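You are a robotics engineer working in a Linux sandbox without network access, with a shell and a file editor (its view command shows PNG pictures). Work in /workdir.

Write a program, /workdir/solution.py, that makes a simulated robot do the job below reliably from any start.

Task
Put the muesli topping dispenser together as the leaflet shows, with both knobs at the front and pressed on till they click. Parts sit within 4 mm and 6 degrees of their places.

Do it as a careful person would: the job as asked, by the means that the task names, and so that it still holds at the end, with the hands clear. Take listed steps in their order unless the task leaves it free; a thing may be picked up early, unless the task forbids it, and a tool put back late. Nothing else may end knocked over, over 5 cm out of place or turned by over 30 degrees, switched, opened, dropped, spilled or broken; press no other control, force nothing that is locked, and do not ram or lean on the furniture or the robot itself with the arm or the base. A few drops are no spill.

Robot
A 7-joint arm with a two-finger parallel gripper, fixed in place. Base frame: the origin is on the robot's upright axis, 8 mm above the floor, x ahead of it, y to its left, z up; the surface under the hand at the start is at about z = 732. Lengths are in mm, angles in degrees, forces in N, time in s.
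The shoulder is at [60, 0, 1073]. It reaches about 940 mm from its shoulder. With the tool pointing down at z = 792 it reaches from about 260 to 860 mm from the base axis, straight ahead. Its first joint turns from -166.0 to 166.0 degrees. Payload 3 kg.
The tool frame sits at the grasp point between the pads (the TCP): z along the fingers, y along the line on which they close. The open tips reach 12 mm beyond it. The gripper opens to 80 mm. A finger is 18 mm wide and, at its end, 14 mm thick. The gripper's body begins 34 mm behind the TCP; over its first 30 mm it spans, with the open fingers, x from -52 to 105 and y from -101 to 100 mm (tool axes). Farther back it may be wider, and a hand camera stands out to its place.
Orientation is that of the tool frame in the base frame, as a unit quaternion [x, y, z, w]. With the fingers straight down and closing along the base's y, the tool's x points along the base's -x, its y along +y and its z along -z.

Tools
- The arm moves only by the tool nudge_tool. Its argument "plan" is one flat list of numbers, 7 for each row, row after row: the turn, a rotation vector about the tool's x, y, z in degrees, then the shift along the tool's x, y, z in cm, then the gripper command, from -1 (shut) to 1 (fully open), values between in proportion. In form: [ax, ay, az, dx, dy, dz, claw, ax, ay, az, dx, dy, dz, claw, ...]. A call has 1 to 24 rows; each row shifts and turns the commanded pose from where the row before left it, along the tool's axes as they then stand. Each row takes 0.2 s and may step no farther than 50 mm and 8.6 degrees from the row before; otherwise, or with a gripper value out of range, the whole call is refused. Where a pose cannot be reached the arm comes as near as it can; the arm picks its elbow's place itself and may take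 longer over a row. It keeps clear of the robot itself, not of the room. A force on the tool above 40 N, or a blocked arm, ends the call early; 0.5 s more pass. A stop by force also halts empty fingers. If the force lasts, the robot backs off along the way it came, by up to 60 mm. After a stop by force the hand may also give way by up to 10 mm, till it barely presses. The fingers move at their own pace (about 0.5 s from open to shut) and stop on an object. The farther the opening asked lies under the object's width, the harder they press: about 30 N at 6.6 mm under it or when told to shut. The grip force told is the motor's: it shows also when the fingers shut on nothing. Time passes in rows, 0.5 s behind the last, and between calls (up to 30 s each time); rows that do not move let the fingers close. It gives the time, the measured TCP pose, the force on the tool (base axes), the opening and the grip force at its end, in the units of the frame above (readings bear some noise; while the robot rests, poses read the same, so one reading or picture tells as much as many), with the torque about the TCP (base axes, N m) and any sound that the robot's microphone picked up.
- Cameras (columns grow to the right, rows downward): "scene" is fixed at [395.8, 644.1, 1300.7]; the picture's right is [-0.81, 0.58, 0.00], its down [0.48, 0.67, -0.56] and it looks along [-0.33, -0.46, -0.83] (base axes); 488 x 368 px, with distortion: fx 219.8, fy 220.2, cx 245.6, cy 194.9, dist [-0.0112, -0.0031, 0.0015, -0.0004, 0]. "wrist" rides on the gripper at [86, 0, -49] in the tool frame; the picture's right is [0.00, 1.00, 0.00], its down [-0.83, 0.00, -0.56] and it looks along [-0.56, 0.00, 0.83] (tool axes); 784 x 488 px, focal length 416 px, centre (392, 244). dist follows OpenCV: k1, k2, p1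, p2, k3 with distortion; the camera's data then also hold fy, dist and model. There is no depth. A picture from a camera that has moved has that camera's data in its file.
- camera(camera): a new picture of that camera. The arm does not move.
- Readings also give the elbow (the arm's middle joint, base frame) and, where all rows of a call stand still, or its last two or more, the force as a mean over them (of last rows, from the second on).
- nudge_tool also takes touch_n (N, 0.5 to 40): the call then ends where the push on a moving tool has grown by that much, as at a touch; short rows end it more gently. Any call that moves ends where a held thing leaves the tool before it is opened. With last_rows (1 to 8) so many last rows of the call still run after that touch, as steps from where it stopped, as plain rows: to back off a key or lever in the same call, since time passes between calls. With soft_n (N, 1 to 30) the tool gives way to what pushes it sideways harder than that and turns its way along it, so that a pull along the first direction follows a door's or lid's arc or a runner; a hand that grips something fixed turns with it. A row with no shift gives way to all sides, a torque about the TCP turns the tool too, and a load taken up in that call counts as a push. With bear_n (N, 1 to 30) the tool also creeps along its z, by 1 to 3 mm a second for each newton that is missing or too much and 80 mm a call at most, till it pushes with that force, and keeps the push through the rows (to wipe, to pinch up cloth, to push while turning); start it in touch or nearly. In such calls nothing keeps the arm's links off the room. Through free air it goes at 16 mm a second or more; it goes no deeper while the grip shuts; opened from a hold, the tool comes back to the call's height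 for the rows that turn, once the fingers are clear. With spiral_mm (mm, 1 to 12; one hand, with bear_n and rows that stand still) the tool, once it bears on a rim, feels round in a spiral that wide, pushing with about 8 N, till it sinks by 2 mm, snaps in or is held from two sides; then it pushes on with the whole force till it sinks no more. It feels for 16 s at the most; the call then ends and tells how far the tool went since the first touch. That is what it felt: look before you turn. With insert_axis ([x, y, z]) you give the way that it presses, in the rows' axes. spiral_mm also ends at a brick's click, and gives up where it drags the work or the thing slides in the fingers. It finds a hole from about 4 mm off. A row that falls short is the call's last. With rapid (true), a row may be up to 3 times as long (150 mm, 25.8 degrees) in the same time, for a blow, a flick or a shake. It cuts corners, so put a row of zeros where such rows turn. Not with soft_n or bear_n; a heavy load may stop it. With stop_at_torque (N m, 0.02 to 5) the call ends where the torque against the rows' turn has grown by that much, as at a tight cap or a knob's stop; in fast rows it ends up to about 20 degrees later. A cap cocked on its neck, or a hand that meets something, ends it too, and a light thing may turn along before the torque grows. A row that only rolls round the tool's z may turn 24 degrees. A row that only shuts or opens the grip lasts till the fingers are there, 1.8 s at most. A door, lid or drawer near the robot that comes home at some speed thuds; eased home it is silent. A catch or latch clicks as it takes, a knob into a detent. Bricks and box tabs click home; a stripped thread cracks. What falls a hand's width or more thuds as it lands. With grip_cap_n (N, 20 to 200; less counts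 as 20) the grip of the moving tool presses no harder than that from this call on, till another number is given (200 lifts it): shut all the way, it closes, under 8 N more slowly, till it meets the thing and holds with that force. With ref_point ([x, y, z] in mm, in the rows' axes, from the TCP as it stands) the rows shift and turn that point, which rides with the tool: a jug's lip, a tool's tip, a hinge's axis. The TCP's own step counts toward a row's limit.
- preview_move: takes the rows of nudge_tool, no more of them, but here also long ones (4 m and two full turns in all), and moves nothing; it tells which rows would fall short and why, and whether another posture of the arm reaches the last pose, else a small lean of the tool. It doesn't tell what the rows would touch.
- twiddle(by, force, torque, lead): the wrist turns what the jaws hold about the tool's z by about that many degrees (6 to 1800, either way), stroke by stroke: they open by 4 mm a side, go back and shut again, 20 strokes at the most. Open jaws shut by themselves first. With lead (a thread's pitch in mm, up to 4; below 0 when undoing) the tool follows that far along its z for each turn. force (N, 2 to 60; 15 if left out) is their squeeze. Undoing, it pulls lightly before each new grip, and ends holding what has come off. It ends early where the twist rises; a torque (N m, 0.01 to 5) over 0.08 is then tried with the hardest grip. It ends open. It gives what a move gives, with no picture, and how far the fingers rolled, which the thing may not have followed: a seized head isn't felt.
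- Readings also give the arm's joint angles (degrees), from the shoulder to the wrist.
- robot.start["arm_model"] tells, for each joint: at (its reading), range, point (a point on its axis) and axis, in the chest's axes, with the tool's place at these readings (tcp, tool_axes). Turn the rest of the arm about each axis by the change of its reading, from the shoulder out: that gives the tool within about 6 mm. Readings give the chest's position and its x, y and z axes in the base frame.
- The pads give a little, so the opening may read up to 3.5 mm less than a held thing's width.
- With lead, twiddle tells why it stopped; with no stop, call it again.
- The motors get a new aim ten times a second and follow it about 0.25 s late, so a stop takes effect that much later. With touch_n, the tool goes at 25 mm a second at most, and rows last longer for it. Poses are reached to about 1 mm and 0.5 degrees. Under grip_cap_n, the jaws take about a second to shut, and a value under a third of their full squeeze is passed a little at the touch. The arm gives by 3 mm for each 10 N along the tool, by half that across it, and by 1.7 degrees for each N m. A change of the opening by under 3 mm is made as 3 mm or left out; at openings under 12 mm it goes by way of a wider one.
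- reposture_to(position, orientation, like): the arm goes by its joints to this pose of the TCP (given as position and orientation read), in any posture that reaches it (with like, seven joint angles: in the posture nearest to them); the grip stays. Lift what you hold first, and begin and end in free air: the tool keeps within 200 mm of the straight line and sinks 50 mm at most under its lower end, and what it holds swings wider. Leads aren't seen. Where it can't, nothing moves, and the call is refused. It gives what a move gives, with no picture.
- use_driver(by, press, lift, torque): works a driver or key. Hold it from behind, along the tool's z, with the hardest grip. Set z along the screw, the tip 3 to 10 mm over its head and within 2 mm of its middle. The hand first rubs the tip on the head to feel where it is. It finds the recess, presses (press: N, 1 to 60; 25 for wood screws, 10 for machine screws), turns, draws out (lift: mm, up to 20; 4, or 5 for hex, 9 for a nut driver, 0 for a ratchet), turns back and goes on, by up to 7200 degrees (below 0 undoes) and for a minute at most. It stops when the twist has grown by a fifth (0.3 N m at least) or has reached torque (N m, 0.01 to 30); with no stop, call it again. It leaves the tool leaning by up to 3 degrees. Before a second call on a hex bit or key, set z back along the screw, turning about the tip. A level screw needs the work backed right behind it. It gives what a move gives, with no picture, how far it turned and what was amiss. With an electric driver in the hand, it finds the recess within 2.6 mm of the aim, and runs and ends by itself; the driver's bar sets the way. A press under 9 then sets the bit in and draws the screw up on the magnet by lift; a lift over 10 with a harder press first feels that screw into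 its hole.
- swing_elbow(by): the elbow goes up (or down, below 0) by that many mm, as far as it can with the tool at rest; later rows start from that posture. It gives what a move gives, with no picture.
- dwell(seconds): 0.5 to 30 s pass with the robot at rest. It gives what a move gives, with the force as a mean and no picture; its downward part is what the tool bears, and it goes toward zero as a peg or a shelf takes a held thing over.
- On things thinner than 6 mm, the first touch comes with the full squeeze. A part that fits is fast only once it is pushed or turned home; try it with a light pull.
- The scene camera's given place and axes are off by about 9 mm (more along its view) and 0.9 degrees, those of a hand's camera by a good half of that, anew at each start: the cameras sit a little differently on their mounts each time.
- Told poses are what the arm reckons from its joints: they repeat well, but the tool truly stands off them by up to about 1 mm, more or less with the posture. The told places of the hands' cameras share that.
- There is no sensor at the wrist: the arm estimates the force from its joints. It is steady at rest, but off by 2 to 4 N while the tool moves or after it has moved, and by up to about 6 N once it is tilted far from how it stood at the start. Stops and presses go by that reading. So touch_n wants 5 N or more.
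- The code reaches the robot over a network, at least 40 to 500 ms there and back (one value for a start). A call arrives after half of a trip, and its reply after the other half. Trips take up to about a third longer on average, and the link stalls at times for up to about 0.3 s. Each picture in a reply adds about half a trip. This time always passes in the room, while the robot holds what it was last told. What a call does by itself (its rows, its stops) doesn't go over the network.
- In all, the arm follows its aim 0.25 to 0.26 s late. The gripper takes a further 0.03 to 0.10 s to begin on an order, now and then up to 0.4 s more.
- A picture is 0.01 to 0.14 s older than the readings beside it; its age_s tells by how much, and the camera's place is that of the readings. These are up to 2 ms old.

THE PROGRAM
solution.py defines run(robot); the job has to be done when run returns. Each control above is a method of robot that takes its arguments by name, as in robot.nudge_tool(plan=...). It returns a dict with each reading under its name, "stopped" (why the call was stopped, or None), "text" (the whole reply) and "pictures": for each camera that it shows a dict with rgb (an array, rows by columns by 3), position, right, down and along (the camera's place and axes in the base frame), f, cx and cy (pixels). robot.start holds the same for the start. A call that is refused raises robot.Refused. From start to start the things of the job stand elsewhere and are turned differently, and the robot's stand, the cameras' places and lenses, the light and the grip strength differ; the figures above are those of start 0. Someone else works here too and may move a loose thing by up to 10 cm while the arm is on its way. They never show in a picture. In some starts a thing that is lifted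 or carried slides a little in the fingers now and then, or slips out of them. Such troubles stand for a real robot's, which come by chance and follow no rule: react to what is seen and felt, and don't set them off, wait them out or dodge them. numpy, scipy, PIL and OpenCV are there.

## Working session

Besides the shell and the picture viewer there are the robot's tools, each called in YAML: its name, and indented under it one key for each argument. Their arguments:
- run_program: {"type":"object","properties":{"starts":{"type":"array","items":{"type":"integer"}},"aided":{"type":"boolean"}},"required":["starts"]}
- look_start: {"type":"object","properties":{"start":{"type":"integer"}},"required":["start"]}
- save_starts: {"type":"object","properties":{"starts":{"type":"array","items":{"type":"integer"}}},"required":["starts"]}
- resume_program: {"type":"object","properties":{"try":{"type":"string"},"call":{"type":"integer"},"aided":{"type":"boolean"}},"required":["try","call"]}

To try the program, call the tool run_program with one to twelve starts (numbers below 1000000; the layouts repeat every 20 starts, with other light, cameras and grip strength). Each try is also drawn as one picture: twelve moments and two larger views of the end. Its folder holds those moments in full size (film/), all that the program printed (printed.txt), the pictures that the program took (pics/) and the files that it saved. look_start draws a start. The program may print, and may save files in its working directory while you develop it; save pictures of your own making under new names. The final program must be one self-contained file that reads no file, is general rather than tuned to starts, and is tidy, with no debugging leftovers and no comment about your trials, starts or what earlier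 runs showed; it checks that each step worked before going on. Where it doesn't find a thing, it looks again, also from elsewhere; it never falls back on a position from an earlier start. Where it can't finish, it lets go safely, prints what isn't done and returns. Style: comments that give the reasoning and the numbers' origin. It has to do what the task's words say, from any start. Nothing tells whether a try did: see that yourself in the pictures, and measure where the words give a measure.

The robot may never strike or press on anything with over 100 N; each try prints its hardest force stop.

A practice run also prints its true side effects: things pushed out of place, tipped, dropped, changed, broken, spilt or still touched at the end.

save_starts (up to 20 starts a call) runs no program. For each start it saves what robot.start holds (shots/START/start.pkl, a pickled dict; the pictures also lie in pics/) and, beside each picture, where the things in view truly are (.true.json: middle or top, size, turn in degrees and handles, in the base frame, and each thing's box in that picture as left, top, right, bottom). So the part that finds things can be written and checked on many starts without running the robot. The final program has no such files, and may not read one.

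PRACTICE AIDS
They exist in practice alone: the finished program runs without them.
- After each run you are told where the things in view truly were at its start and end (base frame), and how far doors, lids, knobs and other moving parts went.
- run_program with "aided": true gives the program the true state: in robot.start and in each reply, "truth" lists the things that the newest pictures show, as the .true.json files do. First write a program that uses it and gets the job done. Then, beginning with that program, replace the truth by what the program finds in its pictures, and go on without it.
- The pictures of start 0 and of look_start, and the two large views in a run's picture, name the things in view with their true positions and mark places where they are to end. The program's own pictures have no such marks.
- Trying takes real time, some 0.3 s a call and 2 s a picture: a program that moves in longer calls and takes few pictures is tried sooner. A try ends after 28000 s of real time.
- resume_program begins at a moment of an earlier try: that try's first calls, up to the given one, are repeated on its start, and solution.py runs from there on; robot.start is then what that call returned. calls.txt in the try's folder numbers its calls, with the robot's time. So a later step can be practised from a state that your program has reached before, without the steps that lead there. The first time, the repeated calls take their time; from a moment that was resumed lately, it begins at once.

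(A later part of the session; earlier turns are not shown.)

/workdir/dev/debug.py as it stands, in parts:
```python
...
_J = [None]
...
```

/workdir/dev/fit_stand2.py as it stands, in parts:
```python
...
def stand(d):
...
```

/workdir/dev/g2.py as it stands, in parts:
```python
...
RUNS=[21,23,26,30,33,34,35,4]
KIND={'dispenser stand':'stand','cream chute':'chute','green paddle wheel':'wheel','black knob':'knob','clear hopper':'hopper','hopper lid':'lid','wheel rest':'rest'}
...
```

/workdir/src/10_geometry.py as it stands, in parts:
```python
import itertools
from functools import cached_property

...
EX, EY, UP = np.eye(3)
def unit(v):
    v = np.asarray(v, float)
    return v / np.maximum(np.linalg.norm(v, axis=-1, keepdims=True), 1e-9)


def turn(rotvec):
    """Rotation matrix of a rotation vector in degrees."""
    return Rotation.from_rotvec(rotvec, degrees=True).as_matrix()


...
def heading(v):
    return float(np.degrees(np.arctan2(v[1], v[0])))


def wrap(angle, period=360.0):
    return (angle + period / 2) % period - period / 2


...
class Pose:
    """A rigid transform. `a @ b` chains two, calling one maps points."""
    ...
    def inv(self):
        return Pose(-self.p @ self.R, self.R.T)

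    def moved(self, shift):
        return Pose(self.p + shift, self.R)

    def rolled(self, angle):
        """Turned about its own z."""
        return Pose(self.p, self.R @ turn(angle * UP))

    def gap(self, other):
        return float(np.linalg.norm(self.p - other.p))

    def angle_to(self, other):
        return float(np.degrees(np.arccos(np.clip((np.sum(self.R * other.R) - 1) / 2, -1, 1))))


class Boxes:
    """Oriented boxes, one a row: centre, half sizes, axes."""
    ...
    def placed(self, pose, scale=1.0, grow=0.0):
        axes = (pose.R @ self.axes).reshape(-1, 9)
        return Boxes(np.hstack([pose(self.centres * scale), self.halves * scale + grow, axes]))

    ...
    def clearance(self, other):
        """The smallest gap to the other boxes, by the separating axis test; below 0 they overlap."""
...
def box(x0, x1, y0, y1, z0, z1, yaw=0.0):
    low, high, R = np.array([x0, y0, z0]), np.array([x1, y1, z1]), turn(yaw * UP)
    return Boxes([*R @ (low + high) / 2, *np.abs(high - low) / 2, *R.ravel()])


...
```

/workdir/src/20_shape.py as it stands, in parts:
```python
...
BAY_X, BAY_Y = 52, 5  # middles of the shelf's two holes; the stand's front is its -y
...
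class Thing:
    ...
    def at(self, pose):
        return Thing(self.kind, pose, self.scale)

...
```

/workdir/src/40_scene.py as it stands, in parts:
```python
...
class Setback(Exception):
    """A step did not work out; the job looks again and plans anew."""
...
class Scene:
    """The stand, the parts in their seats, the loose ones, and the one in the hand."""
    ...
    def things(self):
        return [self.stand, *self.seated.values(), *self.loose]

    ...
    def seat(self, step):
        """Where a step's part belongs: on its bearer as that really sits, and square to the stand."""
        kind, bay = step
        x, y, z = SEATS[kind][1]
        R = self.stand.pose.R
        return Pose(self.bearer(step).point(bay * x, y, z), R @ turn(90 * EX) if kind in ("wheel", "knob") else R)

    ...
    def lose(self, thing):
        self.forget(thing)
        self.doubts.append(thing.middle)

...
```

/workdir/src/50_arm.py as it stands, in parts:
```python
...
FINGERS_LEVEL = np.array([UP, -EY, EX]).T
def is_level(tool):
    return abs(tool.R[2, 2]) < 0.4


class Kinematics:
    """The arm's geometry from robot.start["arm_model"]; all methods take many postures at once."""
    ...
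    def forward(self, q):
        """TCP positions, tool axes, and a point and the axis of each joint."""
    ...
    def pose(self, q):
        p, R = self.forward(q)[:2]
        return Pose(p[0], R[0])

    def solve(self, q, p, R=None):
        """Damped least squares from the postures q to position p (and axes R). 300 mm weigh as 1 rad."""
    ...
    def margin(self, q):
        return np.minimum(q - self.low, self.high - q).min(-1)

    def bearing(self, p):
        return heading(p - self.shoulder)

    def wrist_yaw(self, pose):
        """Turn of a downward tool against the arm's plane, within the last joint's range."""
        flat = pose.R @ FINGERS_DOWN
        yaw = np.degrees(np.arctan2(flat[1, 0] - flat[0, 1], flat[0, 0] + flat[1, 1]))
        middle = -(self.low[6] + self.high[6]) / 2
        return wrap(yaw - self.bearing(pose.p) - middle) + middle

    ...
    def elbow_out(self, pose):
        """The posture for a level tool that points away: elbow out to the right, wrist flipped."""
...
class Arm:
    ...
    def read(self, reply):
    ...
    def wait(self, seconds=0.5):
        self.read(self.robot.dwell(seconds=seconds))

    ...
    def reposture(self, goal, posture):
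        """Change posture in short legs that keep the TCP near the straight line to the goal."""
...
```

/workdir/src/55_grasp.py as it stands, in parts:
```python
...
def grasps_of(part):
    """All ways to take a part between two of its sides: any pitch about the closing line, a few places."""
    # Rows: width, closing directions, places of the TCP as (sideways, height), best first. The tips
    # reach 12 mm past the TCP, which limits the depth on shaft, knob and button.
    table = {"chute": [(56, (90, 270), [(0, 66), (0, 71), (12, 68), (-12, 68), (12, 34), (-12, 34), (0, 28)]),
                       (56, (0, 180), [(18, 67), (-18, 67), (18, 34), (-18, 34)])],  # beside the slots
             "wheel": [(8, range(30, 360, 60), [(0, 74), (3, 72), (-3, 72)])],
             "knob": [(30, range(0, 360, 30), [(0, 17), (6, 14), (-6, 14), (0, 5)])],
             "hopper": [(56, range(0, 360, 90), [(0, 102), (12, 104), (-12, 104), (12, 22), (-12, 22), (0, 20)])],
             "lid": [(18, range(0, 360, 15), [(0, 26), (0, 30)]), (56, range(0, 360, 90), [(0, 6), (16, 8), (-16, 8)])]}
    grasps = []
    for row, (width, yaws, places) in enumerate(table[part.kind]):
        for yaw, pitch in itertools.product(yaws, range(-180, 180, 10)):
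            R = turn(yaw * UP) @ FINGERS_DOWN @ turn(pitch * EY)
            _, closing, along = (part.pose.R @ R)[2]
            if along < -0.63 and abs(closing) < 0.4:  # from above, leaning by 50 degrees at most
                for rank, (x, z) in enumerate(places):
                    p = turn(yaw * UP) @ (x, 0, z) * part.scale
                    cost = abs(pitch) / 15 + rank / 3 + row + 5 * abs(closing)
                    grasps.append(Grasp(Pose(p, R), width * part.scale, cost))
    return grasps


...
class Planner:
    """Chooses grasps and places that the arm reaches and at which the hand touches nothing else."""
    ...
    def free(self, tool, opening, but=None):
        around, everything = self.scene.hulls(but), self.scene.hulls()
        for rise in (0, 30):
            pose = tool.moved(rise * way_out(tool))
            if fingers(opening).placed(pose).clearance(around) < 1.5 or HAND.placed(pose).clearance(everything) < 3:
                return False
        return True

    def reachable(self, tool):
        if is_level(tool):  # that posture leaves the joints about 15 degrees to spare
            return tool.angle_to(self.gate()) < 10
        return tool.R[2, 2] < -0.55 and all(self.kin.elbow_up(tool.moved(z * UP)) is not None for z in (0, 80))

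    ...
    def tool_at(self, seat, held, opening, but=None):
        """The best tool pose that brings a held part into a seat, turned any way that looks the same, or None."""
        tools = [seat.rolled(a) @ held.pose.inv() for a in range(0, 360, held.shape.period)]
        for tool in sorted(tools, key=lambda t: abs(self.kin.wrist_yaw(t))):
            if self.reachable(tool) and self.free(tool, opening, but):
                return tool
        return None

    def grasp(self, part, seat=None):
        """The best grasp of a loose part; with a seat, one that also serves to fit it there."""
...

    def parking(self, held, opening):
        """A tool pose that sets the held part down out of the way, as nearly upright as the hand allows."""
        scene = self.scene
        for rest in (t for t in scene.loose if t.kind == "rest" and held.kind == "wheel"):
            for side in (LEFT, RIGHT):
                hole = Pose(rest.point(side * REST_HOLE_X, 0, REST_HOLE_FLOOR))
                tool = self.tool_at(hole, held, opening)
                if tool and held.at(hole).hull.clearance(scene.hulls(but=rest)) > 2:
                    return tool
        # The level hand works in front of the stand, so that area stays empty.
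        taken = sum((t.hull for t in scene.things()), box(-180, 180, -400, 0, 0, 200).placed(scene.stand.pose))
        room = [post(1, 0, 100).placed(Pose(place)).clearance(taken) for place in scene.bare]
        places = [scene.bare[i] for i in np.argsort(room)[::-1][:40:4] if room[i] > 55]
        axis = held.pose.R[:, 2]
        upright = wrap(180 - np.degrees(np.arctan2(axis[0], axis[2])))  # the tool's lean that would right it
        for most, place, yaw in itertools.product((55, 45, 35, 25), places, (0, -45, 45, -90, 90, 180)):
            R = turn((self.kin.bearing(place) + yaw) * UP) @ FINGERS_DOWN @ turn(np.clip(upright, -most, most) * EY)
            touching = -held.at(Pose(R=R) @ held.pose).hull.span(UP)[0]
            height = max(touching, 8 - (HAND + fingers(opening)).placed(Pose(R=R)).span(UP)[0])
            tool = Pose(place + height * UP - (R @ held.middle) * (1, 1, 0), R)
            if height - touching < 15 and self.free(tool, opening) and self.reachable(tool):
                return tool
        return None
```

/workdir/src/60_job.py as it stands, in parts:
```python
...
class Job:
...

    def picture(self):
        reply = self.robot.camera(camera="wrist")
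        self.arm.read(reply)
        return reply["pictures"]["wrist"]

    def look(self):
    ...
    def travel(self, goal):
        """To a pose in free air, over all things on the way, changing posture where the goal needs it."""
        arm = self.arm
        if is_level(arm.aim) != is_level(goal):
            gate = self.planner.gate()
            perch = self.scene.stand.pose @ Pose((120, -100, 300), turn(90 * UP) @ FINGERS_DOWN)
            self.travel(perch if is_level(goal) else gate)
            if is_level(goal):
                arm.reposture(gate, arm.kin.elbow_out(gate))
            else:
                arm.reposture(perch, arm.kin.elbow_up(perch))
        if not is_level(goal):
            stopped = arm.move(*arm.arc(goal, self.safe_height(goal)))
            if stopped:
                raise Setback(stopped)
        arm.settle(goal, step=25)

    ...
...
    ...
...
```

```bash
        if not self.scene:
            return min(goal.p[2], self.arm.aim.p[2])
        way = np.array([pose.p[:2] for pose in self.arm.arc(goal, 0)])
        near = [t for t in self.scene.things() if np.linalg.norm(way - t.middle[:2], axis=1).min() < 190]
        return max([self.scene.table + 90] + [t.hull.span(UP)[1] for t in near]) + self.hang() + 30

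    def feel_to(self, goal, overshoot=0.0):
        """A guarded straight move whose last 3 mm are slow. Returns by how much it fell short."""
        arm = self.arm
        way = unit(goal.p - arm.aim.p)
        slow = [goal.moved(d * way) for d in np.arange(-3, overshoot + 0.5)]
        arm.move(*slow, step=5, rest=3, touch_n=TOUCH)
        self.feel_held()
        return float((goal.p - arm.pose.p) @ way)

    def let_go(self, way, distance):
        """Opens just enough, and withdraws. Returns the part where it was left."""
        arm, part = self.arm, self.scene.held
        part.pose, self.scene.held = arm.pose @ part.pose, None
        arm.move(arm.pose)  # takes the load off, or the arm would spring on as the fingers open
        arm.grip(self.grasp.opening)
        arm.move(arm.aim.moved(10 * way), arm.aim.moved(distance * way), step=12, rest=3)
        return part

    # ------------------------------------------------------------ handling

    def pick(self, part, grasp):
        arm, scene = self.arm, self.scene
        goal = part.pose @ grasp.pose
        way = way_out(goal)
        clear = part.hull.span(UP)[1] + 6 - fingers(grasp.opening).placed(goal).span(UP)[0]
        self.travel(goal.moved((clear + 55) * way))
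        arm.grip(grasp.opening)
        views = []
        for near in (False, True):  # the second look comes as late as can be: someone may move the part
            if near:
                arm.settle((part.pose @ grasp.pose).moved(clear * way), step=15)
            views.append(self.look())
            if not scene.follow(part, views):
                scene.lose(part)
            if scene.doubts:
                raise Setback("something has been moved")
        if self.feel_to(part.pose @ grasp.pose) < 2.5:
            arm.grip(0)
            if -4 < arm.width - grasp.width < 2.5:
                return self.lift(part, grasp)
            arm.grip(grasp.opening)
        scene.lose(part)
        raise Setback(f"the fingers have missed the {part.kind}")

    def lift(self, part, grasp):
        arm = self.arm
        # Closing has centred the part and turned its sides flat to the pads.
        p = (arm.pose.inv() @ part.pose).p * (1, 0, 1)
        self.scene.forget(part)
        self.scene.held, self.grasp = part.at(Pose(p, grasp.pose.R.T)), grasp
        stopped = arm.move(arm.aim.moved(30 * way_out(arm.aim)), step=8)
        if stopped:
            raise Setback(stopped)

    def set_down(self):
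        """Puts the held part aside, and finds it again as it has come to rest."""
        self.arm.wait()
        self.look()
        goal = self.planner.parking(self.scene.held, self.grasp.opening)
        if goal is None:
            self.scene.doubts.append(self.arm.pose.p)
            raise Setback("no room to set a part down")
        self.travel(goal.moved(30 * UP))
        self.feel_to(goal)
        self.scene.doubts.append(self.let_go(UP, 60).middle)

    def aim_at(self, step):
        tool = self.planner.tool_at(self.scene.seat(step), self.scene.held, self.grasp.opening)
        if tool is None:
            raise Setback(f"the {step[0]} can't be fitted as it is held")
        return tool

    def install(self, step):
        """Brings the held part to its seat, measures both there, and fits it."""
        arm, scene = self.arm, self.scene
        kind, bay = step
        right, back, _ = scene.stand.pose.R.T
        way, entry = -back if kind == "knob" else UP, ENTRY[kind] * scene.stand.scale
        goal = self.aim_at(step)
        # From right over the seat the part hides it, so the first look is from one side.
        aside = -bay * BAY_X * right + 15 * UP if is_level(goal) else -30 * unit(goal.R[:, 0] * (1, 1, 0))
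        self.travel(goal.moved((entry + 40) * way + aside))
        views = [self.look()]
        self.check_seats(views)
        across = np.cross(way, right)
        for offset in (0 * right, 1.5 * across, -1.5 * across, 1.5 * right, -1.5 * right):
            arm.settle(self.aim_at(step).moved((entry + 14) * way), step=15)
            self.check_seats(views + [self.look()])
            goal = self.aim_at(step).moved(offset)
            arm.settle(goal.moved((entry + 5) * way), step=8)
            if self.press_knob(goal, step) if kind == "knob" else self.feel_to(goal, overshoot=1) < 2.5:
                break
            arm.move(goal.moved((entry + 14) * way), step=8)
            views = []
        else:
            raise Setback(f"the {kind} doesn't go in")
        scene.seated[step] = self.let_go(-back if is_level(goal) else UP, 65)
        scene.seated[step].pose = scene.seat(step)
        self.check_seats([self.look()])

    def press_knob(self, goal, step):
        """Slides the knob on and presses until it clicks, rocking it so that friction in the bore takes no share."""
        arm, scene = self.arm, self.scene
        back, scale = scene.stand.pose.R[:, 1], scene.stand.scale
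        # The push first takes the wheel through its end play, up to the chute's back wall.
        centring = (scene.seat(("wheel", step[1])).p - scene.bearer(step).pose.p) @ back
        home = goal.moved((centring + 2.4 * scale) * back)
        idle, arm.sounds = arm.force, []
        if self.feel_to(home) > 7:
            return False
        axis, give, angle = (goal @ scene.held.pose).p, arm.aim.p - goal.p, 7

        def rocked(degrees):
            return Pose(axis + give, turn(degrees * back)) @ Pose(-axis) @ goal

        for push, down in np.repeat(PRESSES, 2, axis=0):
            if arm.clicked() or (arm.pose.p - home.p) @ back > 12:
                break
            lack = push * back - down * UP + (arm.force - idle)
            # The arm gives by 0.3 mm a newton along the tool and by half that across it.
            give = give + np.clip(0.3 * lack @ back, -1.5, 1.5) * back + np.clip(0.15 * lack[2], -1, 1) * UP
            angle = -angle
            if arm.move(rocked(angle), swing=3, rest=2):
                break
        give = arm.pose.p - goal.p
        arm.move(rocked(angle), rocked(0), step=3, swing=3, rest=3)
        self.feel_held()
        if not arm.clicked():
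            return False
        # A light pull, which also frees the paddles from the wall.
        arm.move(goal.moved(((arm.pose.p - goal.p) @ back - 2.4 * scale) * back), step=1, rest=3)
        return True

    # ------------------------------------------------------------ the whole

    def fetch(self, step):
        """Picks up a part for this step, or one that has to be set down anew before that can be done."""
        scene, planner = self.scene, self.planner
        # The lowest first: a wheel that stands free on its stub is easily knocked over.
        parts = sorted((t for t in scene.loose if t.kind == step[0]),
                       key=lambda t: t.pose.p[2] + 0.02 * np.linalg.norm(t.middle - self.arm.kin.shoulder))
        for part in parts:
            grasp = planner.grasp(part, scene.seat(step))
            if grasp:
                return self.pick(part, grasp)
        # Either the part needs another grip, or a neighbour is in the hand's way.
        movable = sorted((t for t in scene.loose if t.kind != "rest"), key=lambda t: np.linalg.norm(t.middle - parts[0].middle))
        for part in movable[:4]:
            grasp = planner.grasp(part)
            if grasp:
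                self.pick(part, grasp)
                return self.set_down()
        scene.lose(parts[0])
        raise Setback(f"there is no way to take the {step[0]}")

    def inspect(self):
        """A last look at the whole from two sides, which also takes the hand clear of it."""
        stand = self.scene.stand
        self.check_seats([self.look_from(stand.pose((x, -250, 370)), stand.point(0, 0, 130)) for x in (70, -70)])

    def open_steps(self):
        return [step for step in STEPS if not self.scene or step not in self.scene.seated]

    def advance(self):
        """Does the one thing that is due. False when there is nothing more to do."""
        scene, steps = self.scene, self.open_steps()
        if self.stand_lost:
            self.find_stand()
        elif scene.doubts:
            self.survey(scene.doubts[0])
        elif not steps:
            self.inspect()
            return False
        elif scene.held:
            due = scene.held.kind == steps[0][0]
            if due and self.planner.tool_at(scene.seat(steps[0]), scene.held, self.grasp.opening):
                self.install(steps[0])
            else:
                self.set_down()
        elif any(t.kind == steps[0][0] for t in scene.loose):
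            self.fetch(steps[0])
        else:
            return self.hunt(steps[0][0])
        return True

    def work(self):
        setbacks = 0
        for _ in range(120):
            try:
                if self.scene:
                    self.feel_held()
                if not self.advance():
                    break
            except (Setback, self.robot.Refused) as reason:
                print(f"Looking again: {reason}.")
                setbacks += 1
                if setbacks > 25:
                    break
                self.arm.wait(1.0)


def run(robot):
    job = Job(robot)
    job.work()
    left = [f"the {'left' if bay == LEFT else 'right'} {kind}" for kind, bay in job.open_steps()]
    print(f"Not fitted: {', '.join(left)}." if left else "The dispenser is assembled and both knobs have clicked.")
EOF
python3 - <<'EOF'
s=open('/workdir/src/50_arm.py').read()
s=s.replace('''    def move(self, *waypoints''','''    def clicked(self):
        return any(word in sound for sound in self.sounds for word in ("snap", "click"))

    def move(self, *waypoints''')
open('/workdir/src/50_arm.py','w').write(s)
EOF
cat > dev/debug.py <<'EOF'


# ================= development harness (never part of the final file)
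import json, traceback
np.set_printoptions(suppress=True, precision=1, linewidth=220)
_LOG = []
_J = [None]
_KIND = {'dispenser stand': 'stand', 'cream chute': 'chute', 'green paddle wheel': 'wheel', 'black knob': 'knob', 'clear hopper': 'hopper', 'hopper lid': 'lid', 'wheel rest': 'rest'}
def log(*a):
    with open('log.txt', 'a') as f: f.write('%3d ' % _R.n + ' '.join(('%.2f' % x) if isinstance(x, float) else str(x) for x in a) + '\n')
class _Rob:
    n = 0; truth = []; meta = []
    def __getattr__(self, k):
        v = getattr(self.r, k)
        if k in ('start', 'Refused'): return v
        def f(**kw):
            try: o = v(**kw)
            except self.r.Refused as e: log('REFUSED', k, str(e)[:150]); raise
            self.n += 1
            if k == 'camera':
                self.truth = o.get('truth') or []; self.meta.append(dict(n=self.n, truth=self.truth, position=list(o['position']), orientation=list(o['orientation']), width=o['width']))
            if o.get('stopped'): log('STOP', k, o['stopped'], np.array(o['wrist_force']))
            if o.get('heard'): log('HEARD', o['heard'])
            if k == 'nudge_tool' and getattr(_J[0], 'pressing', None) is not None:
                S = _J[0].scene.stand.pose; log('   press', S.inv()(o['position']), (np.array(o['wrist_force']) - _J[0].pressing) @ S.R, o['width'])
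            return o
        return f
_R = _Rob()
def _err(t):
    c = [t.middle - x['centre'] for x in _R.truth if _KIND.get(x['name']) == t.kind]
    return min(c, key=np.linalg.norm) if c else ''
def _loc(t):
    sc = _J[0].scene
    return '%s@%s t%.0f y%.0f' % (t.kind, sc.stand.pose.inv()(t.middle) if t is not sc.stand else t.middle, angle_between(t.pose.R[:, 2], UP), heading(t.pose.R[:, 0]))
def _wrap(cls, name, pre=None, post=None):
    f = getattr(cls, name)
    def g(self, *a, **k):
        x = pre(self, *a, **k) if pre else None
        r = f(self, *a, **k)
        if post: post(self, r, x, *a, **k)
        return r
    setattr(cls, name, g)
def _follow(self, r, before, t, views):
    if r is None: return
    s = support(t, views[-1:], self.solids(but=t))
    log('    follow', r, _loc(t), '%.2f/%d' % s, 'moved %.1f' % np.linalg.norm(t.middle - before), 'err', _err(t))
_wrap(Scene, 'follow', lambda s, t, v: t.middle, _follow)
_wrap(Scene, 'lose', lambda s, t: log('LOSE', _loc(t), 'err', _err(t)))
_wrap(Scene, 'add', lambda s, t: log('  found', _loc(t), '%.2f/%d' % support(t, s._views, s.solids()), 'err', _err(t)))
_wrap(Scene, 'search', lambda s, v, *a: setattr(s, '_views', v), lambda s, *a: log('  missing', {k: s.missing(k) for k in KIT if s.missing(k)}, 'bare', len(s.bare)))
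def _held(self, r, x, view):
    h = self.scene.held; t = h.at(view.tool @ h.pose); b = view.blockers; view.blockers = Boxes(b.rows[:6]); s = support(t, [view], self.scene.solids()); view.blockers = b
    d = h.pose @ self.grasp.pose
    log('    held', h.kind, d.p, rotvec_of(d.R), '%.2f/%d' % s, 'w', self.arm.width, 'err', _err(t))
_wrap(Job, 'measure_held', None, _held)
def _look(self, view, x):
    m = _R.meta[-1]; m['mount'] = [self.mount.p.tolist(), self.mount.R.tolist()]; sc = self.scene
    if sc: m['things'] = [[t.kind, t.pose.p.tolist(), t.pose.R.tolist(), t.scale] for t in sc.things() + ([sc.held.at(view.tool @ sc.held.pose)] if sc.held else [])]; m['held'] = bool(sc.held)
_wrap(Job, 'look', None, _look)
_wrap(Job, 'pick', lambda s, t, g: log('PICK', _loc(t), 'cost %.1f' % g.cost, g.pose.p, 'tilt %.0f' % angle_between((t.pose @ g.pose).R[:, 2], -UP), 'wy %.0f' % s.arm.kin.wrist_yaw(t.pose @ g.pose)))
_wrap(Job, 'install', lambda s, st: log('INSTALL', st))
_wrap(Job, 'set_down', lambda s, *a: log('SETDOWN'))
_wrap(Job, 'survey', lambda s, c, **k: log('SURVEY', s.scene.stand.pose.inv()(c)))
_wrap(Job, 'feel_to', lambda s, *a, **k: s.arm.force, lambda s, r, f, g, **k: log('  feel short', r, s.arm.pose.p - g.p, 'F', s.arm.force - f))
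_wrap(Job, 'measure_stand', None, lambda s, r, *a: log('STAND', r, s.scene and _loc(s.scene.stand), s.scene and '%.3f' % s.scene.stand.scale, s.mount.p - TOLD_MOUNT.p))
_wrap(Job, 'press_knob', lambda s, *a: setattr(s, 'pressing', s.arm.force), lambda s, *a: setattr(s, 'pressing', None))
_wrap(Arm, 'reposture', None, lambda s, *a: log('  reposture', s.joints))
_run, _print = run, print
def print(*a): log('PRINT', *a); _print(*a)
def run(robot):
    _R.r = robot
    _wrap(Job, '__init__', lambda s, r: _J.__setitem__(0, s))
    try: _run(_R)
    except Exception: log(traceback.format_exc()); _print(traceback.format_exc()[-600:])
    json.dump(_R.meta, open('meta.json', 'w'))
EOF
cat > build.sh <<'EOF'
#!/bin/bash
cd /workdir; cat src/*.py "$@" > solution.py; python3 -m py_compile solution.py && wc -l solution.py
EOF
chmod +x build.sh; ./build.sh dev/debug.py
cat > dev/t_plan.py <<'EOF'
exec(open('/workdir/dev/g2.py').read())
for f in ('40_scene','50_arm','55_grasp'): exec(open(f'/workdir/src/{f}.py').read())
import pickle
for n in RUNS:
    m=json.load(open(f'runs/015_start{n}/meta.json')); T=[json.loads(x) for x in {json.dumps(t) for v in m[:13] for t in v['truth']}]
    s=[t for t in T if 'stand' in t['name']][0]['size'][0]/200
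    th=[Thing(KIND[t['name']],Pose((*t['centre'][:2],t['foot_top_z'][0])).rolled(t['yaw']),s) for t in T if t['name'] in KIND]
    sc=Scene([t for t in th if t.kind=='stand'][0]); sc.loose=[t for t in th if t.kind!='stand']
    kin=Kinematics(pickle.load(open(f'shots/{n%20}/start.pkl','rb'))); P=Planner(kin,sc); line=''; t0=time.time()
    for step in STEPS:
        for part in sorted((t for t in sc.loose if t.kind==step[0]),key=lambda t:t.pose.p[2]+.02*np.linalg.norm(t.middle-kin.shoulder)):
            g=P.grasp(part,sc.seat(step))
            if g: break
        line+=' %s:%s'%(step[0][0],'%.1f/%.0f'%(g.cost,kin.wrist_yaw(part.pose@g.pose)) if g else 'NONE')
        sc.forget(part); sc.seated[step]=part.at(sc.seat(step))
    q=kin.elbow_out(P.gate()); print(n,len(th),'%.1fs'%(time.time()-t0),line,q.round() if q is not None else None)
print(kin.low,kin.high)
EOF
OMP_NUM_THREADS=1 python3 dev/t_plan.py
```

```text
1512 solution.py
21 12 0.2s  c:1.0/-31 c:1.3/-64 w:0.0/-10 w:0.0/-30 k:0.0/-6 k:0.0/6 h:0.0/-41 h:0.0/-31 l:0.0/17 l:0.0/-4 [-70.  88.  58. 172. 146.  60. -83.]
23 12 2.7s  c:2.0/-25 c:1.3/-19 w:NONE w:NONE k:0.0/-4 k:0.0/5 h:0.0/75 h:0.0/-11 l:0.0/5 l:0.0/-3 [-71.  78.  73. 156. 153.  48. -66.]
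26 12 0.3s  c:3.0/-113 c:1.0/-24 w:0.0/29 w:0.0/-23 k:0.0/4 k:0.0/12 h:0.0/78 h:0.0/-7 l:0.0/-5 l:0.0/2 [-86.  68.  77. 161. 151.  47. -56.]
30 12 3.6s  c:1.0/-39 c:NONE w:NONE w:NONE k:0.0/-0 k:0.0/7 h:0.7/-16 h:0.0/-4 l:0.7/-7 l:1.3/-1 [-62.  67.  75. 149. 152.  47. -51.]
33 12 3.2s  c:1.7/64 c:NONE w:NONE w:NONE k:0.7/90 k:0.0/11 h:0.0/53 h:0.0/42 l:0.0/5 l:0.0/-1 None
34 12 0.2s  c:0.0/-20 c:1.3/-7 w:0.0/-21 w:0.0/13 k:0.0/15 k:0.0/-3 h:0.0/-6 h:0.0/22 l:0.0/11 l:0.0/5 [-46.  90.  69. 159. 157.  65. -82.]
35 12 0.7s  c:1.3/-4 c:1.0/-28 w:0.0/23 w:0.0/-29 k:0.0/-3 k:0.0/5 h:0.0/52 h:0.0/-19 l:0.7/21 l:1.3/-2 [-68.  73.  76. 145. 156.  47. -59.]
4 12 0.5s  c:1.3/-28 c:NONE w:0.0/26 w:0.0/-26 k:0.0/0 k:0.0/9 h:0.0/-37 h:0.0/-15 l:0.0/-7 l:0.0/0 [-56.  87.  71. 155. 156.  54. -77.]
[-164.  -99. -164.    6. -164.  -33. -209.] [164.  99. 164. 174. 164. 179. 119.]
```

```bash
cd /workdir && cat > dev/t_lev.py <<'EOF'
exec(open('/workdir/dev/g2.py').read())
for f in ('40_scene','50_arm','55_grasp'): exec(open(f'/workdir/src/{f}.py').read())
import pickle
kin=Kinematics(pickle.load(open(f'shots/0/start.pkl','rb')))
def layout(i):
    T=[t for f in glob.glob(f'shots/{i}/pics/*.true.json') for t in json.load(open(f))['things']]
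    st=[t for t in T if 'stand' in t['name']]
    if st: return Pose((*st[0]['centre'][:2],st[0]['foot_top_z'][0])).rolled(st[0]['yaw'])
    for n in RUNS:
        if n%20==i: d=json.load(open(f'dev/calb{n}.json')); return Pose((d['x'],d['y'],d['z'])).rolled(d['yaw'])
if __name__=='__main__':
  print([(i,round(np.linalg.norm((S.p-kin.shoulder)[:2])),round(heading(S.R[:,1])-kin.bearing(S.p))) for i in range(20) if (S:=layout(i))])
  rng=np.random.default_rng(0); np.set_printoptions(precision=0)
  for r,dy in ((440,0),(460,-10),(520,10),(600,0),(690,0)):
    S=Pose((60+r,0,738)).rolled(-90+dy)
    for p in ((0,-40,100),(0,-100,115),(0,-40,200),(0,-100,200),(0,0,260)):
        g=S@Pose(p,turn(90*UP)@FINGERS_LEVEL); q,ok=kin.solve(rng.uniform(kin.low,kin.high,(500,7))*.8,g.p,g.R); h=kin.forward(q)[2][:,:,2]-738
        m=ok&(h[:,3]>180)&(h[:,4]>90); q=q[m]; h=h[m]; out=''
        for cls in (np.abs(q[:,4])>90,np.abs(q[:,4])<=90):
            if cls.any(): k=kin.margin(q[cls]).argmax(); out+=' | %2.0f %s e%.0f'%(kin.margin(q[cls])[k],q[cls][k],h[cls][k,3])
        print(r,dy,p,out)
  print(kin.forward(np.zeros(7))[2],kin.forward(np.zeros(7))[0])
EOF
OMP_NUM_THREADS=1 python3 dev/t_lev.py
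```

```text
[(0, 570, -6), (1, 512, -7), (3, 593, 4), (4, 608, -1), (5, 545, 8), (6, 566, 6), (8, 659, -8), (10, 634, 7), (12, 534, 1), (13, 459, -6), (14, 599, -7), (15, 657, 5), (17, 524, 2)]
440 0 (0, -40, 100)  | 14 [-112.   84.   46.  160.  126.   55.  -67.] e310
440 0 (0, -100, 115)  |  7 [  41.  -92. -143.  167.  115.   34.  -74.] e260
440 0 (0, -40, 200)  |  6 [ -52.  -93.  122.  168. -144.   42.   85.] e275
440 0 (0, -100, 200) 
440 0 (0, 0, 260)  |  2 [  61.  -90. -105.  166.  162.   48.  -85.] e315
460 -10 (0, -40, 100)  | 18 [ -73.  -77.  127.  156. -124.   48.   54.] e357
460 -10 (0, -100, 115)  | 11 [ -48.  -88.  130.  163. -116.   27.   60.] e294
460 -10 (0, -40, 200)  | 12 [ 122.   87.  -68.  161. -144.   32.   71.] e321
460 -10 (0, -100, 200)  |  6 [ 140.   90.  -63.  168. -139.   20.   75.] e296
460 -10 (0, 0, 260)  |  9 [ -65.  -45.   85.  163. -155.   50.   32.] e562
520 10 (0, -40, 100)  | 26 [-94.  73.  57. 148. 132.  53. -49.] e383
520 10 (0, -100, 115)  | 18 [-112.   80.   57.  156.  125.   42.  -55.] e347
520 10 (0, -40, 200)  | 18 [-104.   67.   74.  155.  146.   46.  -51.] e436
520 10 (0, -100, 200)  | 13 [-122.   85.   69.  161.  143.   31.  -68.] e332
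520 10 (0, 0, 260)  |  7 [-101.   49.   87.  152.  157.   48.  -36.] e538
600 0 (0, -40, 100)  | 18 [  97.  -81. -121.  138.  145.   61.  -59.] e343
600 0 (0, -100, 115)  | 20 [-90.  75.  58. 150. 144.  65. -57.] e375
600 0 (0, -40, 200)  |  7 [  85.  -92. -108.  143.  157.   50.  -78.] e300
600 0 (0, -100, 200)  | 10 [  77.  -85. -110.  154.  154.   53.  -74.] e332
600 0 (0, 0, 260) 
690 0 (0, -40, 100)  | 14 [ 107.  -84. -117.  122.  150.   55.  -57.] e331
690 0 (0, -100, 115)  | 16 [  98.  -83. -117.  134.  148.   57.  -61.] e333
690 0 (0, -40, 200)  |  4 [  98.  -94. -104.  127.  160.   46.  -78.] e291
690 0 (0, -100, 200)  |  6 [-91.  93.  74. 138. 158.  49. -78.] e297
690 0 (0, 0, 260) 
[[[  60.   -0. 1073.]
  [  60.   -0. 1073.]
  [  60.   -0. 1389.]
  [ 142.   -0. 1389.]
  [  60.   -0. 1773.]
  [  60.   -0. 1773.]
  [ -28.   -0. 1880.]]] [[ -28.   -0. 1980.]]
```

```bash
cd /workdir && cat > dev/t_plan2.py <<'EOF'
exec(open('/workdir/dev/t_plan.py').read().split('for n in RUNS')[0])
for n in (30,33,4):
    m=json.load(open(f'runs/015_start{n}/meta.json')); T=[json.loads(x) for x in {json.dumps(t) for v in m[:13] for t in v['truth']}]
    s=[t for t in T if 'stand' in t['name']][0]['size'][0]/200
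    th=[Thing(KIND[t['name']],Pose((*t['centre'][:2],t['foot_top_z'][0])).rolled(t['yaw']),s) for t in T if t['name'] in KIND]
    sc=Scene([t for t in th if t.kind=='stand'][0]); sc.loose=[t for t in th if t.kind!='stand']
    kin=Kinematics(pickle.load(open(f'shots/{n%20}/start.pkl','rb'))); P=Planner(kin,sc)
    print(n,[(t.kind,sc.stand.pose.inv()(t.pose.p)[:2].round(),round(wrap(heading(t.pose.R[:,0])-heading(sc.stand.pose.R[:,0]),180))) for t in th if t.kind in('chute','hopper')])
    C=[t for t in th if t.kind=='chute']
    for c,o in (C,C[::-1]):
        out=[]
        for first in (1,0):
          for bay in (1,-1):
            sc.loose=[t for t in th if t.kind!='stand' and (first or t is not o)]; sc.seated={} if first else {('chute',-bay):o.at(sc.seat(('chute',-bay)))}
            g=P.grasp(c,sc.seat(('chute',bay))); out.append('%.1f'%g.cost if g else None)
        g=P.grasp(c); print('  ',out,g and (round(g.cost,1),g.pose.p,round(kin.wrist_yaw(c.pose@g.pose)),(c.pose@g.pose).R[:,2]@sc.stand.pose.R))
EOF
OMP_NUM_THREADS=1 python3 dev/t_plan2.py
```

```text
30 [('chute', array([-324.,  -90.]), 74), ('chute', array([-223.,  -15.]), 17), ('hopper', array([-243.,   53.]), 9), ('hopper', array([-306.,   17.]), 3)]
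   ['1.0', '1.0', '1.0', '1.0'] (np.float64(1.0), array([17.19,  0.  , 63.98]), -39, array([ 0.,  0., -1.]))
   [None, None, None, None] None
33 [('chute', array([-232.,  -58.]), -53), ('hopper', array([-231.,   32.]), -7), ('chute', array([-338.,  -68.]), -71), ('hopper', array([-302.,   10.]), 79)]
   [None, None, None, None] None
   ['1.7', '1.7', '1.7', '1.7'] (np.float64(1.7), array([ 0.  ,  0.  , 67.45]), 64, array([ 0.32,  0.11, -0.94]))
4 [('hopper', array([-340.,  -17.]), -6), ('hopper', array([-235.,   46.]), 6), ('chute', array([-343.,  -89.]), 6), ('chute', array([-248.,  -48.]), -9)]
   ['1.3', '1.3', '1.3', '1.3'] (np.float64(1.3), array([ 0.  ,  0.  , 64.68]), -28, array([-0.04,  0.34, -0.94]))
   [None, None, None, None] None
```

```bash
cd /workdir && cat > dev/ed.py <<'EOF'
def sub(f,*pairs):
    import glob
    f=glob.glob(f'/workdir/src/{f}*')[0] if f[0].isdigit() else f; s=open(f).read()
    for a,b in zip(pairs[::2],pairs[1::2]):
        assert s.count(a)==1,(f,s.count(a),a); s=s.replace(a,b)
    open(f,'w').write(s)
def method(f,name,new):
    """replace the def `name` (up to the next def/class/comment at the same or lower indent)"""
    import glob,re
    f=glob.glob(f'/workdir/src/{f}*')[0]; L=open(f).read().split('\n')
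    I=[i for i,l in enumerate(L) if re.match(rf'\s*def {name}\(',l)]; assert len(I)==1,(name,I); i=I[0]; ind=len(L[i])-len(L[i].lstrip()); j=i+1
    while j<len(L) and (not L[j].strip() or len(L[j])-len(L[j].lstrip())>ind): j+=1
    while not L[j-1].strip(): j-=1
    new=new.strip('\n').split('\n') if new.strip() else []
    open(f,'w').write('\n'.join(L[:i]+new+L[j+(0 if new else 1):]))
EOF
python3 - <<'EOF'
exec(open('/workdir/dev/ed.py').read())
sub('55',"[(0, 74), (3, 72), (-3, 72)]","[(0, 76), (3, 75), (-3, 75)]",
'''        if is_level(tool):  # that posture leaves the joints about 15 degrees to spare
            return tool.angle_to(self.gate()) < 10
''','''        if is_level(tool):  # that posture leaves the joints only 10 to 20 degrees to spare
            in_the_way = sum((t.hull for t in self.scene.loose if t is not but), Boxes())
            return tool.angle_to(self.level((0, 0, 0))) < 10 and in_the_way.clearance(self.forecourt(35)) > 0
''',"def reachable(self, tool):","def reachable(self, tool, but=None):","if self.reachable(tool) and self.free(tool, opening, but)","if self.reachable(tool, but) and self.free(tool, opening, but)",
'''        # The level hand works in front of the stand, so that area stays empty.
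        taken = sum((t.hull for t in scene.things()), box(-180, 180, -400, 0, 0, 200).placed(scene.stand.pose))
''','''        taken = sum((t.hull for t in scene.things()), self.forecourt(0))
''')
method('55','gate','''
    def level(self, place):
        """A tool at that place of the stand's frame, pointing at its front with the camera on top."""
        return self.scene.stand.pose @ Pose(place, turn(90 * UP) @ FINGERS_LEVEL)

    def forecourt(self, above):
        """The room in front of the stand that the level hand and wrist take up."""
        return box(-165, 185, -400, -50, above, 300).placed(self.scene.stand.pose)

    def gate(self):
        """The pose above the chutes, and its posture, by which the level tool comes and goes most easily."""
        poses = [self.level((0, y, 175)) for y in (-60, -105, -150)]
        options = [(pose, q) for pose, q in zip(poses, map(self.kin.elbow_out, poses)) if q is not None]
        if not options:
            raise Setback("the stand's front is out of reach")
        return max(options, key=lambda option: self.kin.margin(option[1]))
''')
sub('60','''            gate = self.planner.gate()
''','''            gate, posture = self.planner.gate()
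''',"arm.reposture(gate, arm.kin.elbow_out(gate))","arm.reposture(gate, posture)",
'''        aside = -bay * BAY_X * right + 15 * UP if is_level(goal) else -30 * unit(goal.R[:, 0] * (1, 1, 0))
        self.travel(goal.moved((entry + 40) * way + aside))
''','''        aside = -bay * BAY_X * right - 30 * back if is_level(goal) else 25 * UP - 30 * unit(goal.R[:, 0] * (1, 1, 0))
        self.travel(goal.moved((entry + 18) * way + aside))
''')
method('60','fetch','''
    def fetch(self, step):
        """Picks up a part for this step, or one that has to be set down anew before that can be done."""
        scene, planner, seat = self.scene, self.planner, self.scene.seat(step)
        # The lowest first, since a wheel that stands free on its stub is easily knocked over; then the nearest.
        parts = sorted((t for t in scene.loose if t.kind == step[0]),
                       key=lambda t: t.pose.p[2] + 0.02 * np.linalg.norm(t.middle - self.arm.kin.shoulder))
        for part in parts:
            grasp = planner.grasp(part, seat)
            if grasp:
                return self.pick(part, grasp)
        for part in itertools.chain(planner.blockers(parts, seat), parts, planner.blockers(parts, None)):
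            grasp = planner.grasp(part)
            if grasp:
                self.pick(part, grasp)
                return self.set_down()
        scene.lose(parts[0])
        raise Setback(f"there is no way to take the {step[0]}")
''')
sub('55','''    def parking(self''','''    def blockers(self, parts, seat):
        """Loose things without which, singly or in twos, one of the parts could be taken."""
        for count, part in itertools.product((1, 2), parts):
            others = [t for t in self.scene.loose if t is not part and t.kind != "rest"]
            near = [t for t in others if min(t.pose.gap(part.pose), t.pose.gap(self.scene.stand.pose) - 60) < 170]
            for removed in itertools.combinations(near, count):
                scene = copy.copy(self.scene)
                scene.loose = [t for t in scene.loose if t not in removed]
                if Planner(self.kin, scene).grasp(part, seat):
                    yield from removed

    def parking(self''')
sub('10',"import itertools\n","import copy\nimport itertools\n")
EOF
./build.sh dev/debug.py; wc -l src/*
```

```text
1534 solution.py
  124 src/10_geometry.py
  216 src/20_shape.py
  219 src/30_vision.py
  164 src/40_scene.py
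  218 src/50_arm.py
  131 src/55_grasp.py
  387 src/60_job.py
 1459 total
```

run_program:
  starts: [34]
  aided: true

```text
start 34: the program ran to its end; ended at 4 s after 3 calls; force stops 0; side effects: none; picture: runs/016_start34/film.png
truly, at the start (base frame, mm): cream chute middle [66.0, 691.0, 784.0], turned 83.0 degrees; green paddle wheel middle [542.0, 340.0, 794.0], turned -42.0 degrees; clear hopper middle [133.0, 766.0, 805.0], turned -73.0 degrees; hopper lid middle [606.0, 415.0, 763.0], turned -42.0 degrees; cream chute middle [139.0, 638.0, 784.0], turned -27.0 degrees; green paddle wheel middle [508.0, 296.0, 788.0], turned 42.0 degrees; clear hopper middle [218.0, 709.0, 805.0], turned 71.0 degrees; hopper lid middle [688.0, 340.0, 763.0], turned -42.0 degrees; black knob middle [474.0, 269.0, 759.0], turned 138.0 degrees; black knob middle [556.0, 194.0, 759.0], turned 138.0 degrees; dispenser stand middle [392.0, 498.0, 783.0], turned -41.0 degrees; wheel rest middle [581.0, 305.0, 756.0], turned -42.0 degrees; wheel tray middle [581.0, 305.0, 750.0], turned -42.0 degrees; topping dispenser leaflet middle [592.0, 706.0, 875.0], turned -43.0 degrees
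truly, at the end (base frame, mm): cream chute middle [66.0, 691.0, 784.0], turned 83.0 degrees; green paddle wheel middle [542.0, 340.0, 794.0], turned -42.0 degrees; clear hopper middle [133.0, 766.0, 805.0], turned -73.0 degrees; hopper lid middle [606.0, 415.0, 763.0], turned -42.0 degrees; cream chute middle [139.0, 638.0, 784.0], turned -27.0 degrees; green paddle wheel middle [508.0, 296.0, 788.0], turned 42.0 degrees; clear hopper middle [218.0, 709.0, 805.0], turned 71.0 degrees; hopper lid middle [688.0, 340.0, 763.0], turned -42.0 degrees; black knob middle [474.0, 269.0, 759.0], turned 138.0 degrees; black knob middle [556.0, 194.0, 759.0], turned 138.0 degrees; wheel rest middle [581.0, 305.0, 756.0], turned -42.0 degrees; wheel tray middle [581.0, 305.0, 750.0], turned -42.0 degrees; dispenser stand middle [392.0, 498.0, 783.0], turned -41.0 degrees
lf.calibrate_on_pads([self.robot.start["pictures"]["wrist"], self.picture()])
                                                                   ~~~~~~~~~~~~^^
  File "solution.py", line 1095, in picture
    reply = self.robot.camera(camera="wrist")
  File "solution.py", line 1480, in f
    self.truth = o.get('truth') or []; self.meta.append(dict(n=self.n, truth=self.truth, position=list(o['position']), orientation=list(o['orientation']), width=o['width']))
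                                                                                                       ~^^^^^^^^^^^^
KeyError: 'position'
```

```bash
cd /workdir && python3 - <<'EOF'
exec(open('/workdir/dev/ed.py').read())
method('60','picture','''
    def picture(self):
        self.arm.wait()  # at rest, so that the tool's pose as read holds for the picture
        return self.robot.camera(camera="wrist")["pictures"]["wrist"]
''')
sub('/workdir/dev/debug.py',"position=list(o['position']), orientation=list(o['orientation']), width=o['width']","p=_J[0].arm.pose.p.tolist(), R=_J[0].arm.pose.R.tolist(), width=_J[0].arm.width")
EOF
./build.sh dev/debug.py
```

```text
1533 solution.py
```

run_program:
  starts: [34]
  aided: true

```text
start 34: the program ran to its end; ended at 617 s after 446 calls; force stops 0; side effects: none; picture: runs/017_start34/film.png
truly, at the start (base frame, mm): cream chute middle [66.0, 691.0, 784.0], turned 83.0 degrees; green paddle wheel middle [542.0, 340.0, 794.0], turned -42.0 degrees; clear hopper middle [133.0, 766.0, 805.0], turned -73.0 degrees; hopper lid middle [606.0, 415.0, 763.0], turned -42.0 degrees; cream chute middle [139.0, 638.0, 784.0], turned -27.0 degrees; green paddle wheel middle [508.0, 296.0, 788.0], turned 42.0 degrees; clear hopper middle [218.0, 709.0, 805.0], turned 71.0 degrees; hopper lid middle [688.0, 340.0, 763.0], turned -42.0 degrees; black knob middle [474.0, 269.0, 759.0], turned 138.0 degrees; black knob middle [556.0, 194.0, 759.0], turned 138.0 degrees; dispenser stand middle [392.0, 498.0, 783.0], turned -41.0 degrees; wheel rest middle [581.0, 305.0, 756.0], turned -42.0 degrees; wheel tray middle [581.0, 305.0, 750.0], turned -42.0 degrees; topping dispenser leaflet middle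 [592.0, 706.0, 875.0], turned -43.0 degrees
truly, at the end (base frame, mm): cream chute middle [356.0, 538.0, 836.0], turned 139.0 degrees; green paddle wheel middle [430.0, 461.0, 844.0], turned 139.0 degrees; clear hopper middle [133.0, 766.0, 805.0], turned -73.0 degrees; hopper lid middle [606.0, 415.0, 763.0], turned -42.0 degrees; cream chute middle [435.0, 468.0, 836.0], turned -41.0 degrees; green paddle wheel middle [350.0, 531.0, 844.0], turned -41.0 degrees; clear hopper middle [218.0, 709.0, 805.0], turned 71.0 degrees; hopper lid middle [688.0, 340.0, 763.0], turned -42.0 degrees; black knob middle [326.0, 503.0, 844.0], turned -41.0 degrees; black knob middle [556.0, 194.0, 759.0], turned 138.0 degrees; chute tray middle [115.0, 687.0, 750.0], turned -35.0 degrees; breakfast tray middle [-136.0, 1065.0, 753.0], turned -41.0 degrees
Looking again: something is not where it was.
Not fitted: the left wheel, the left knob, the right knob, the right hopper, the left hopper, the left lid, the right lid.
```

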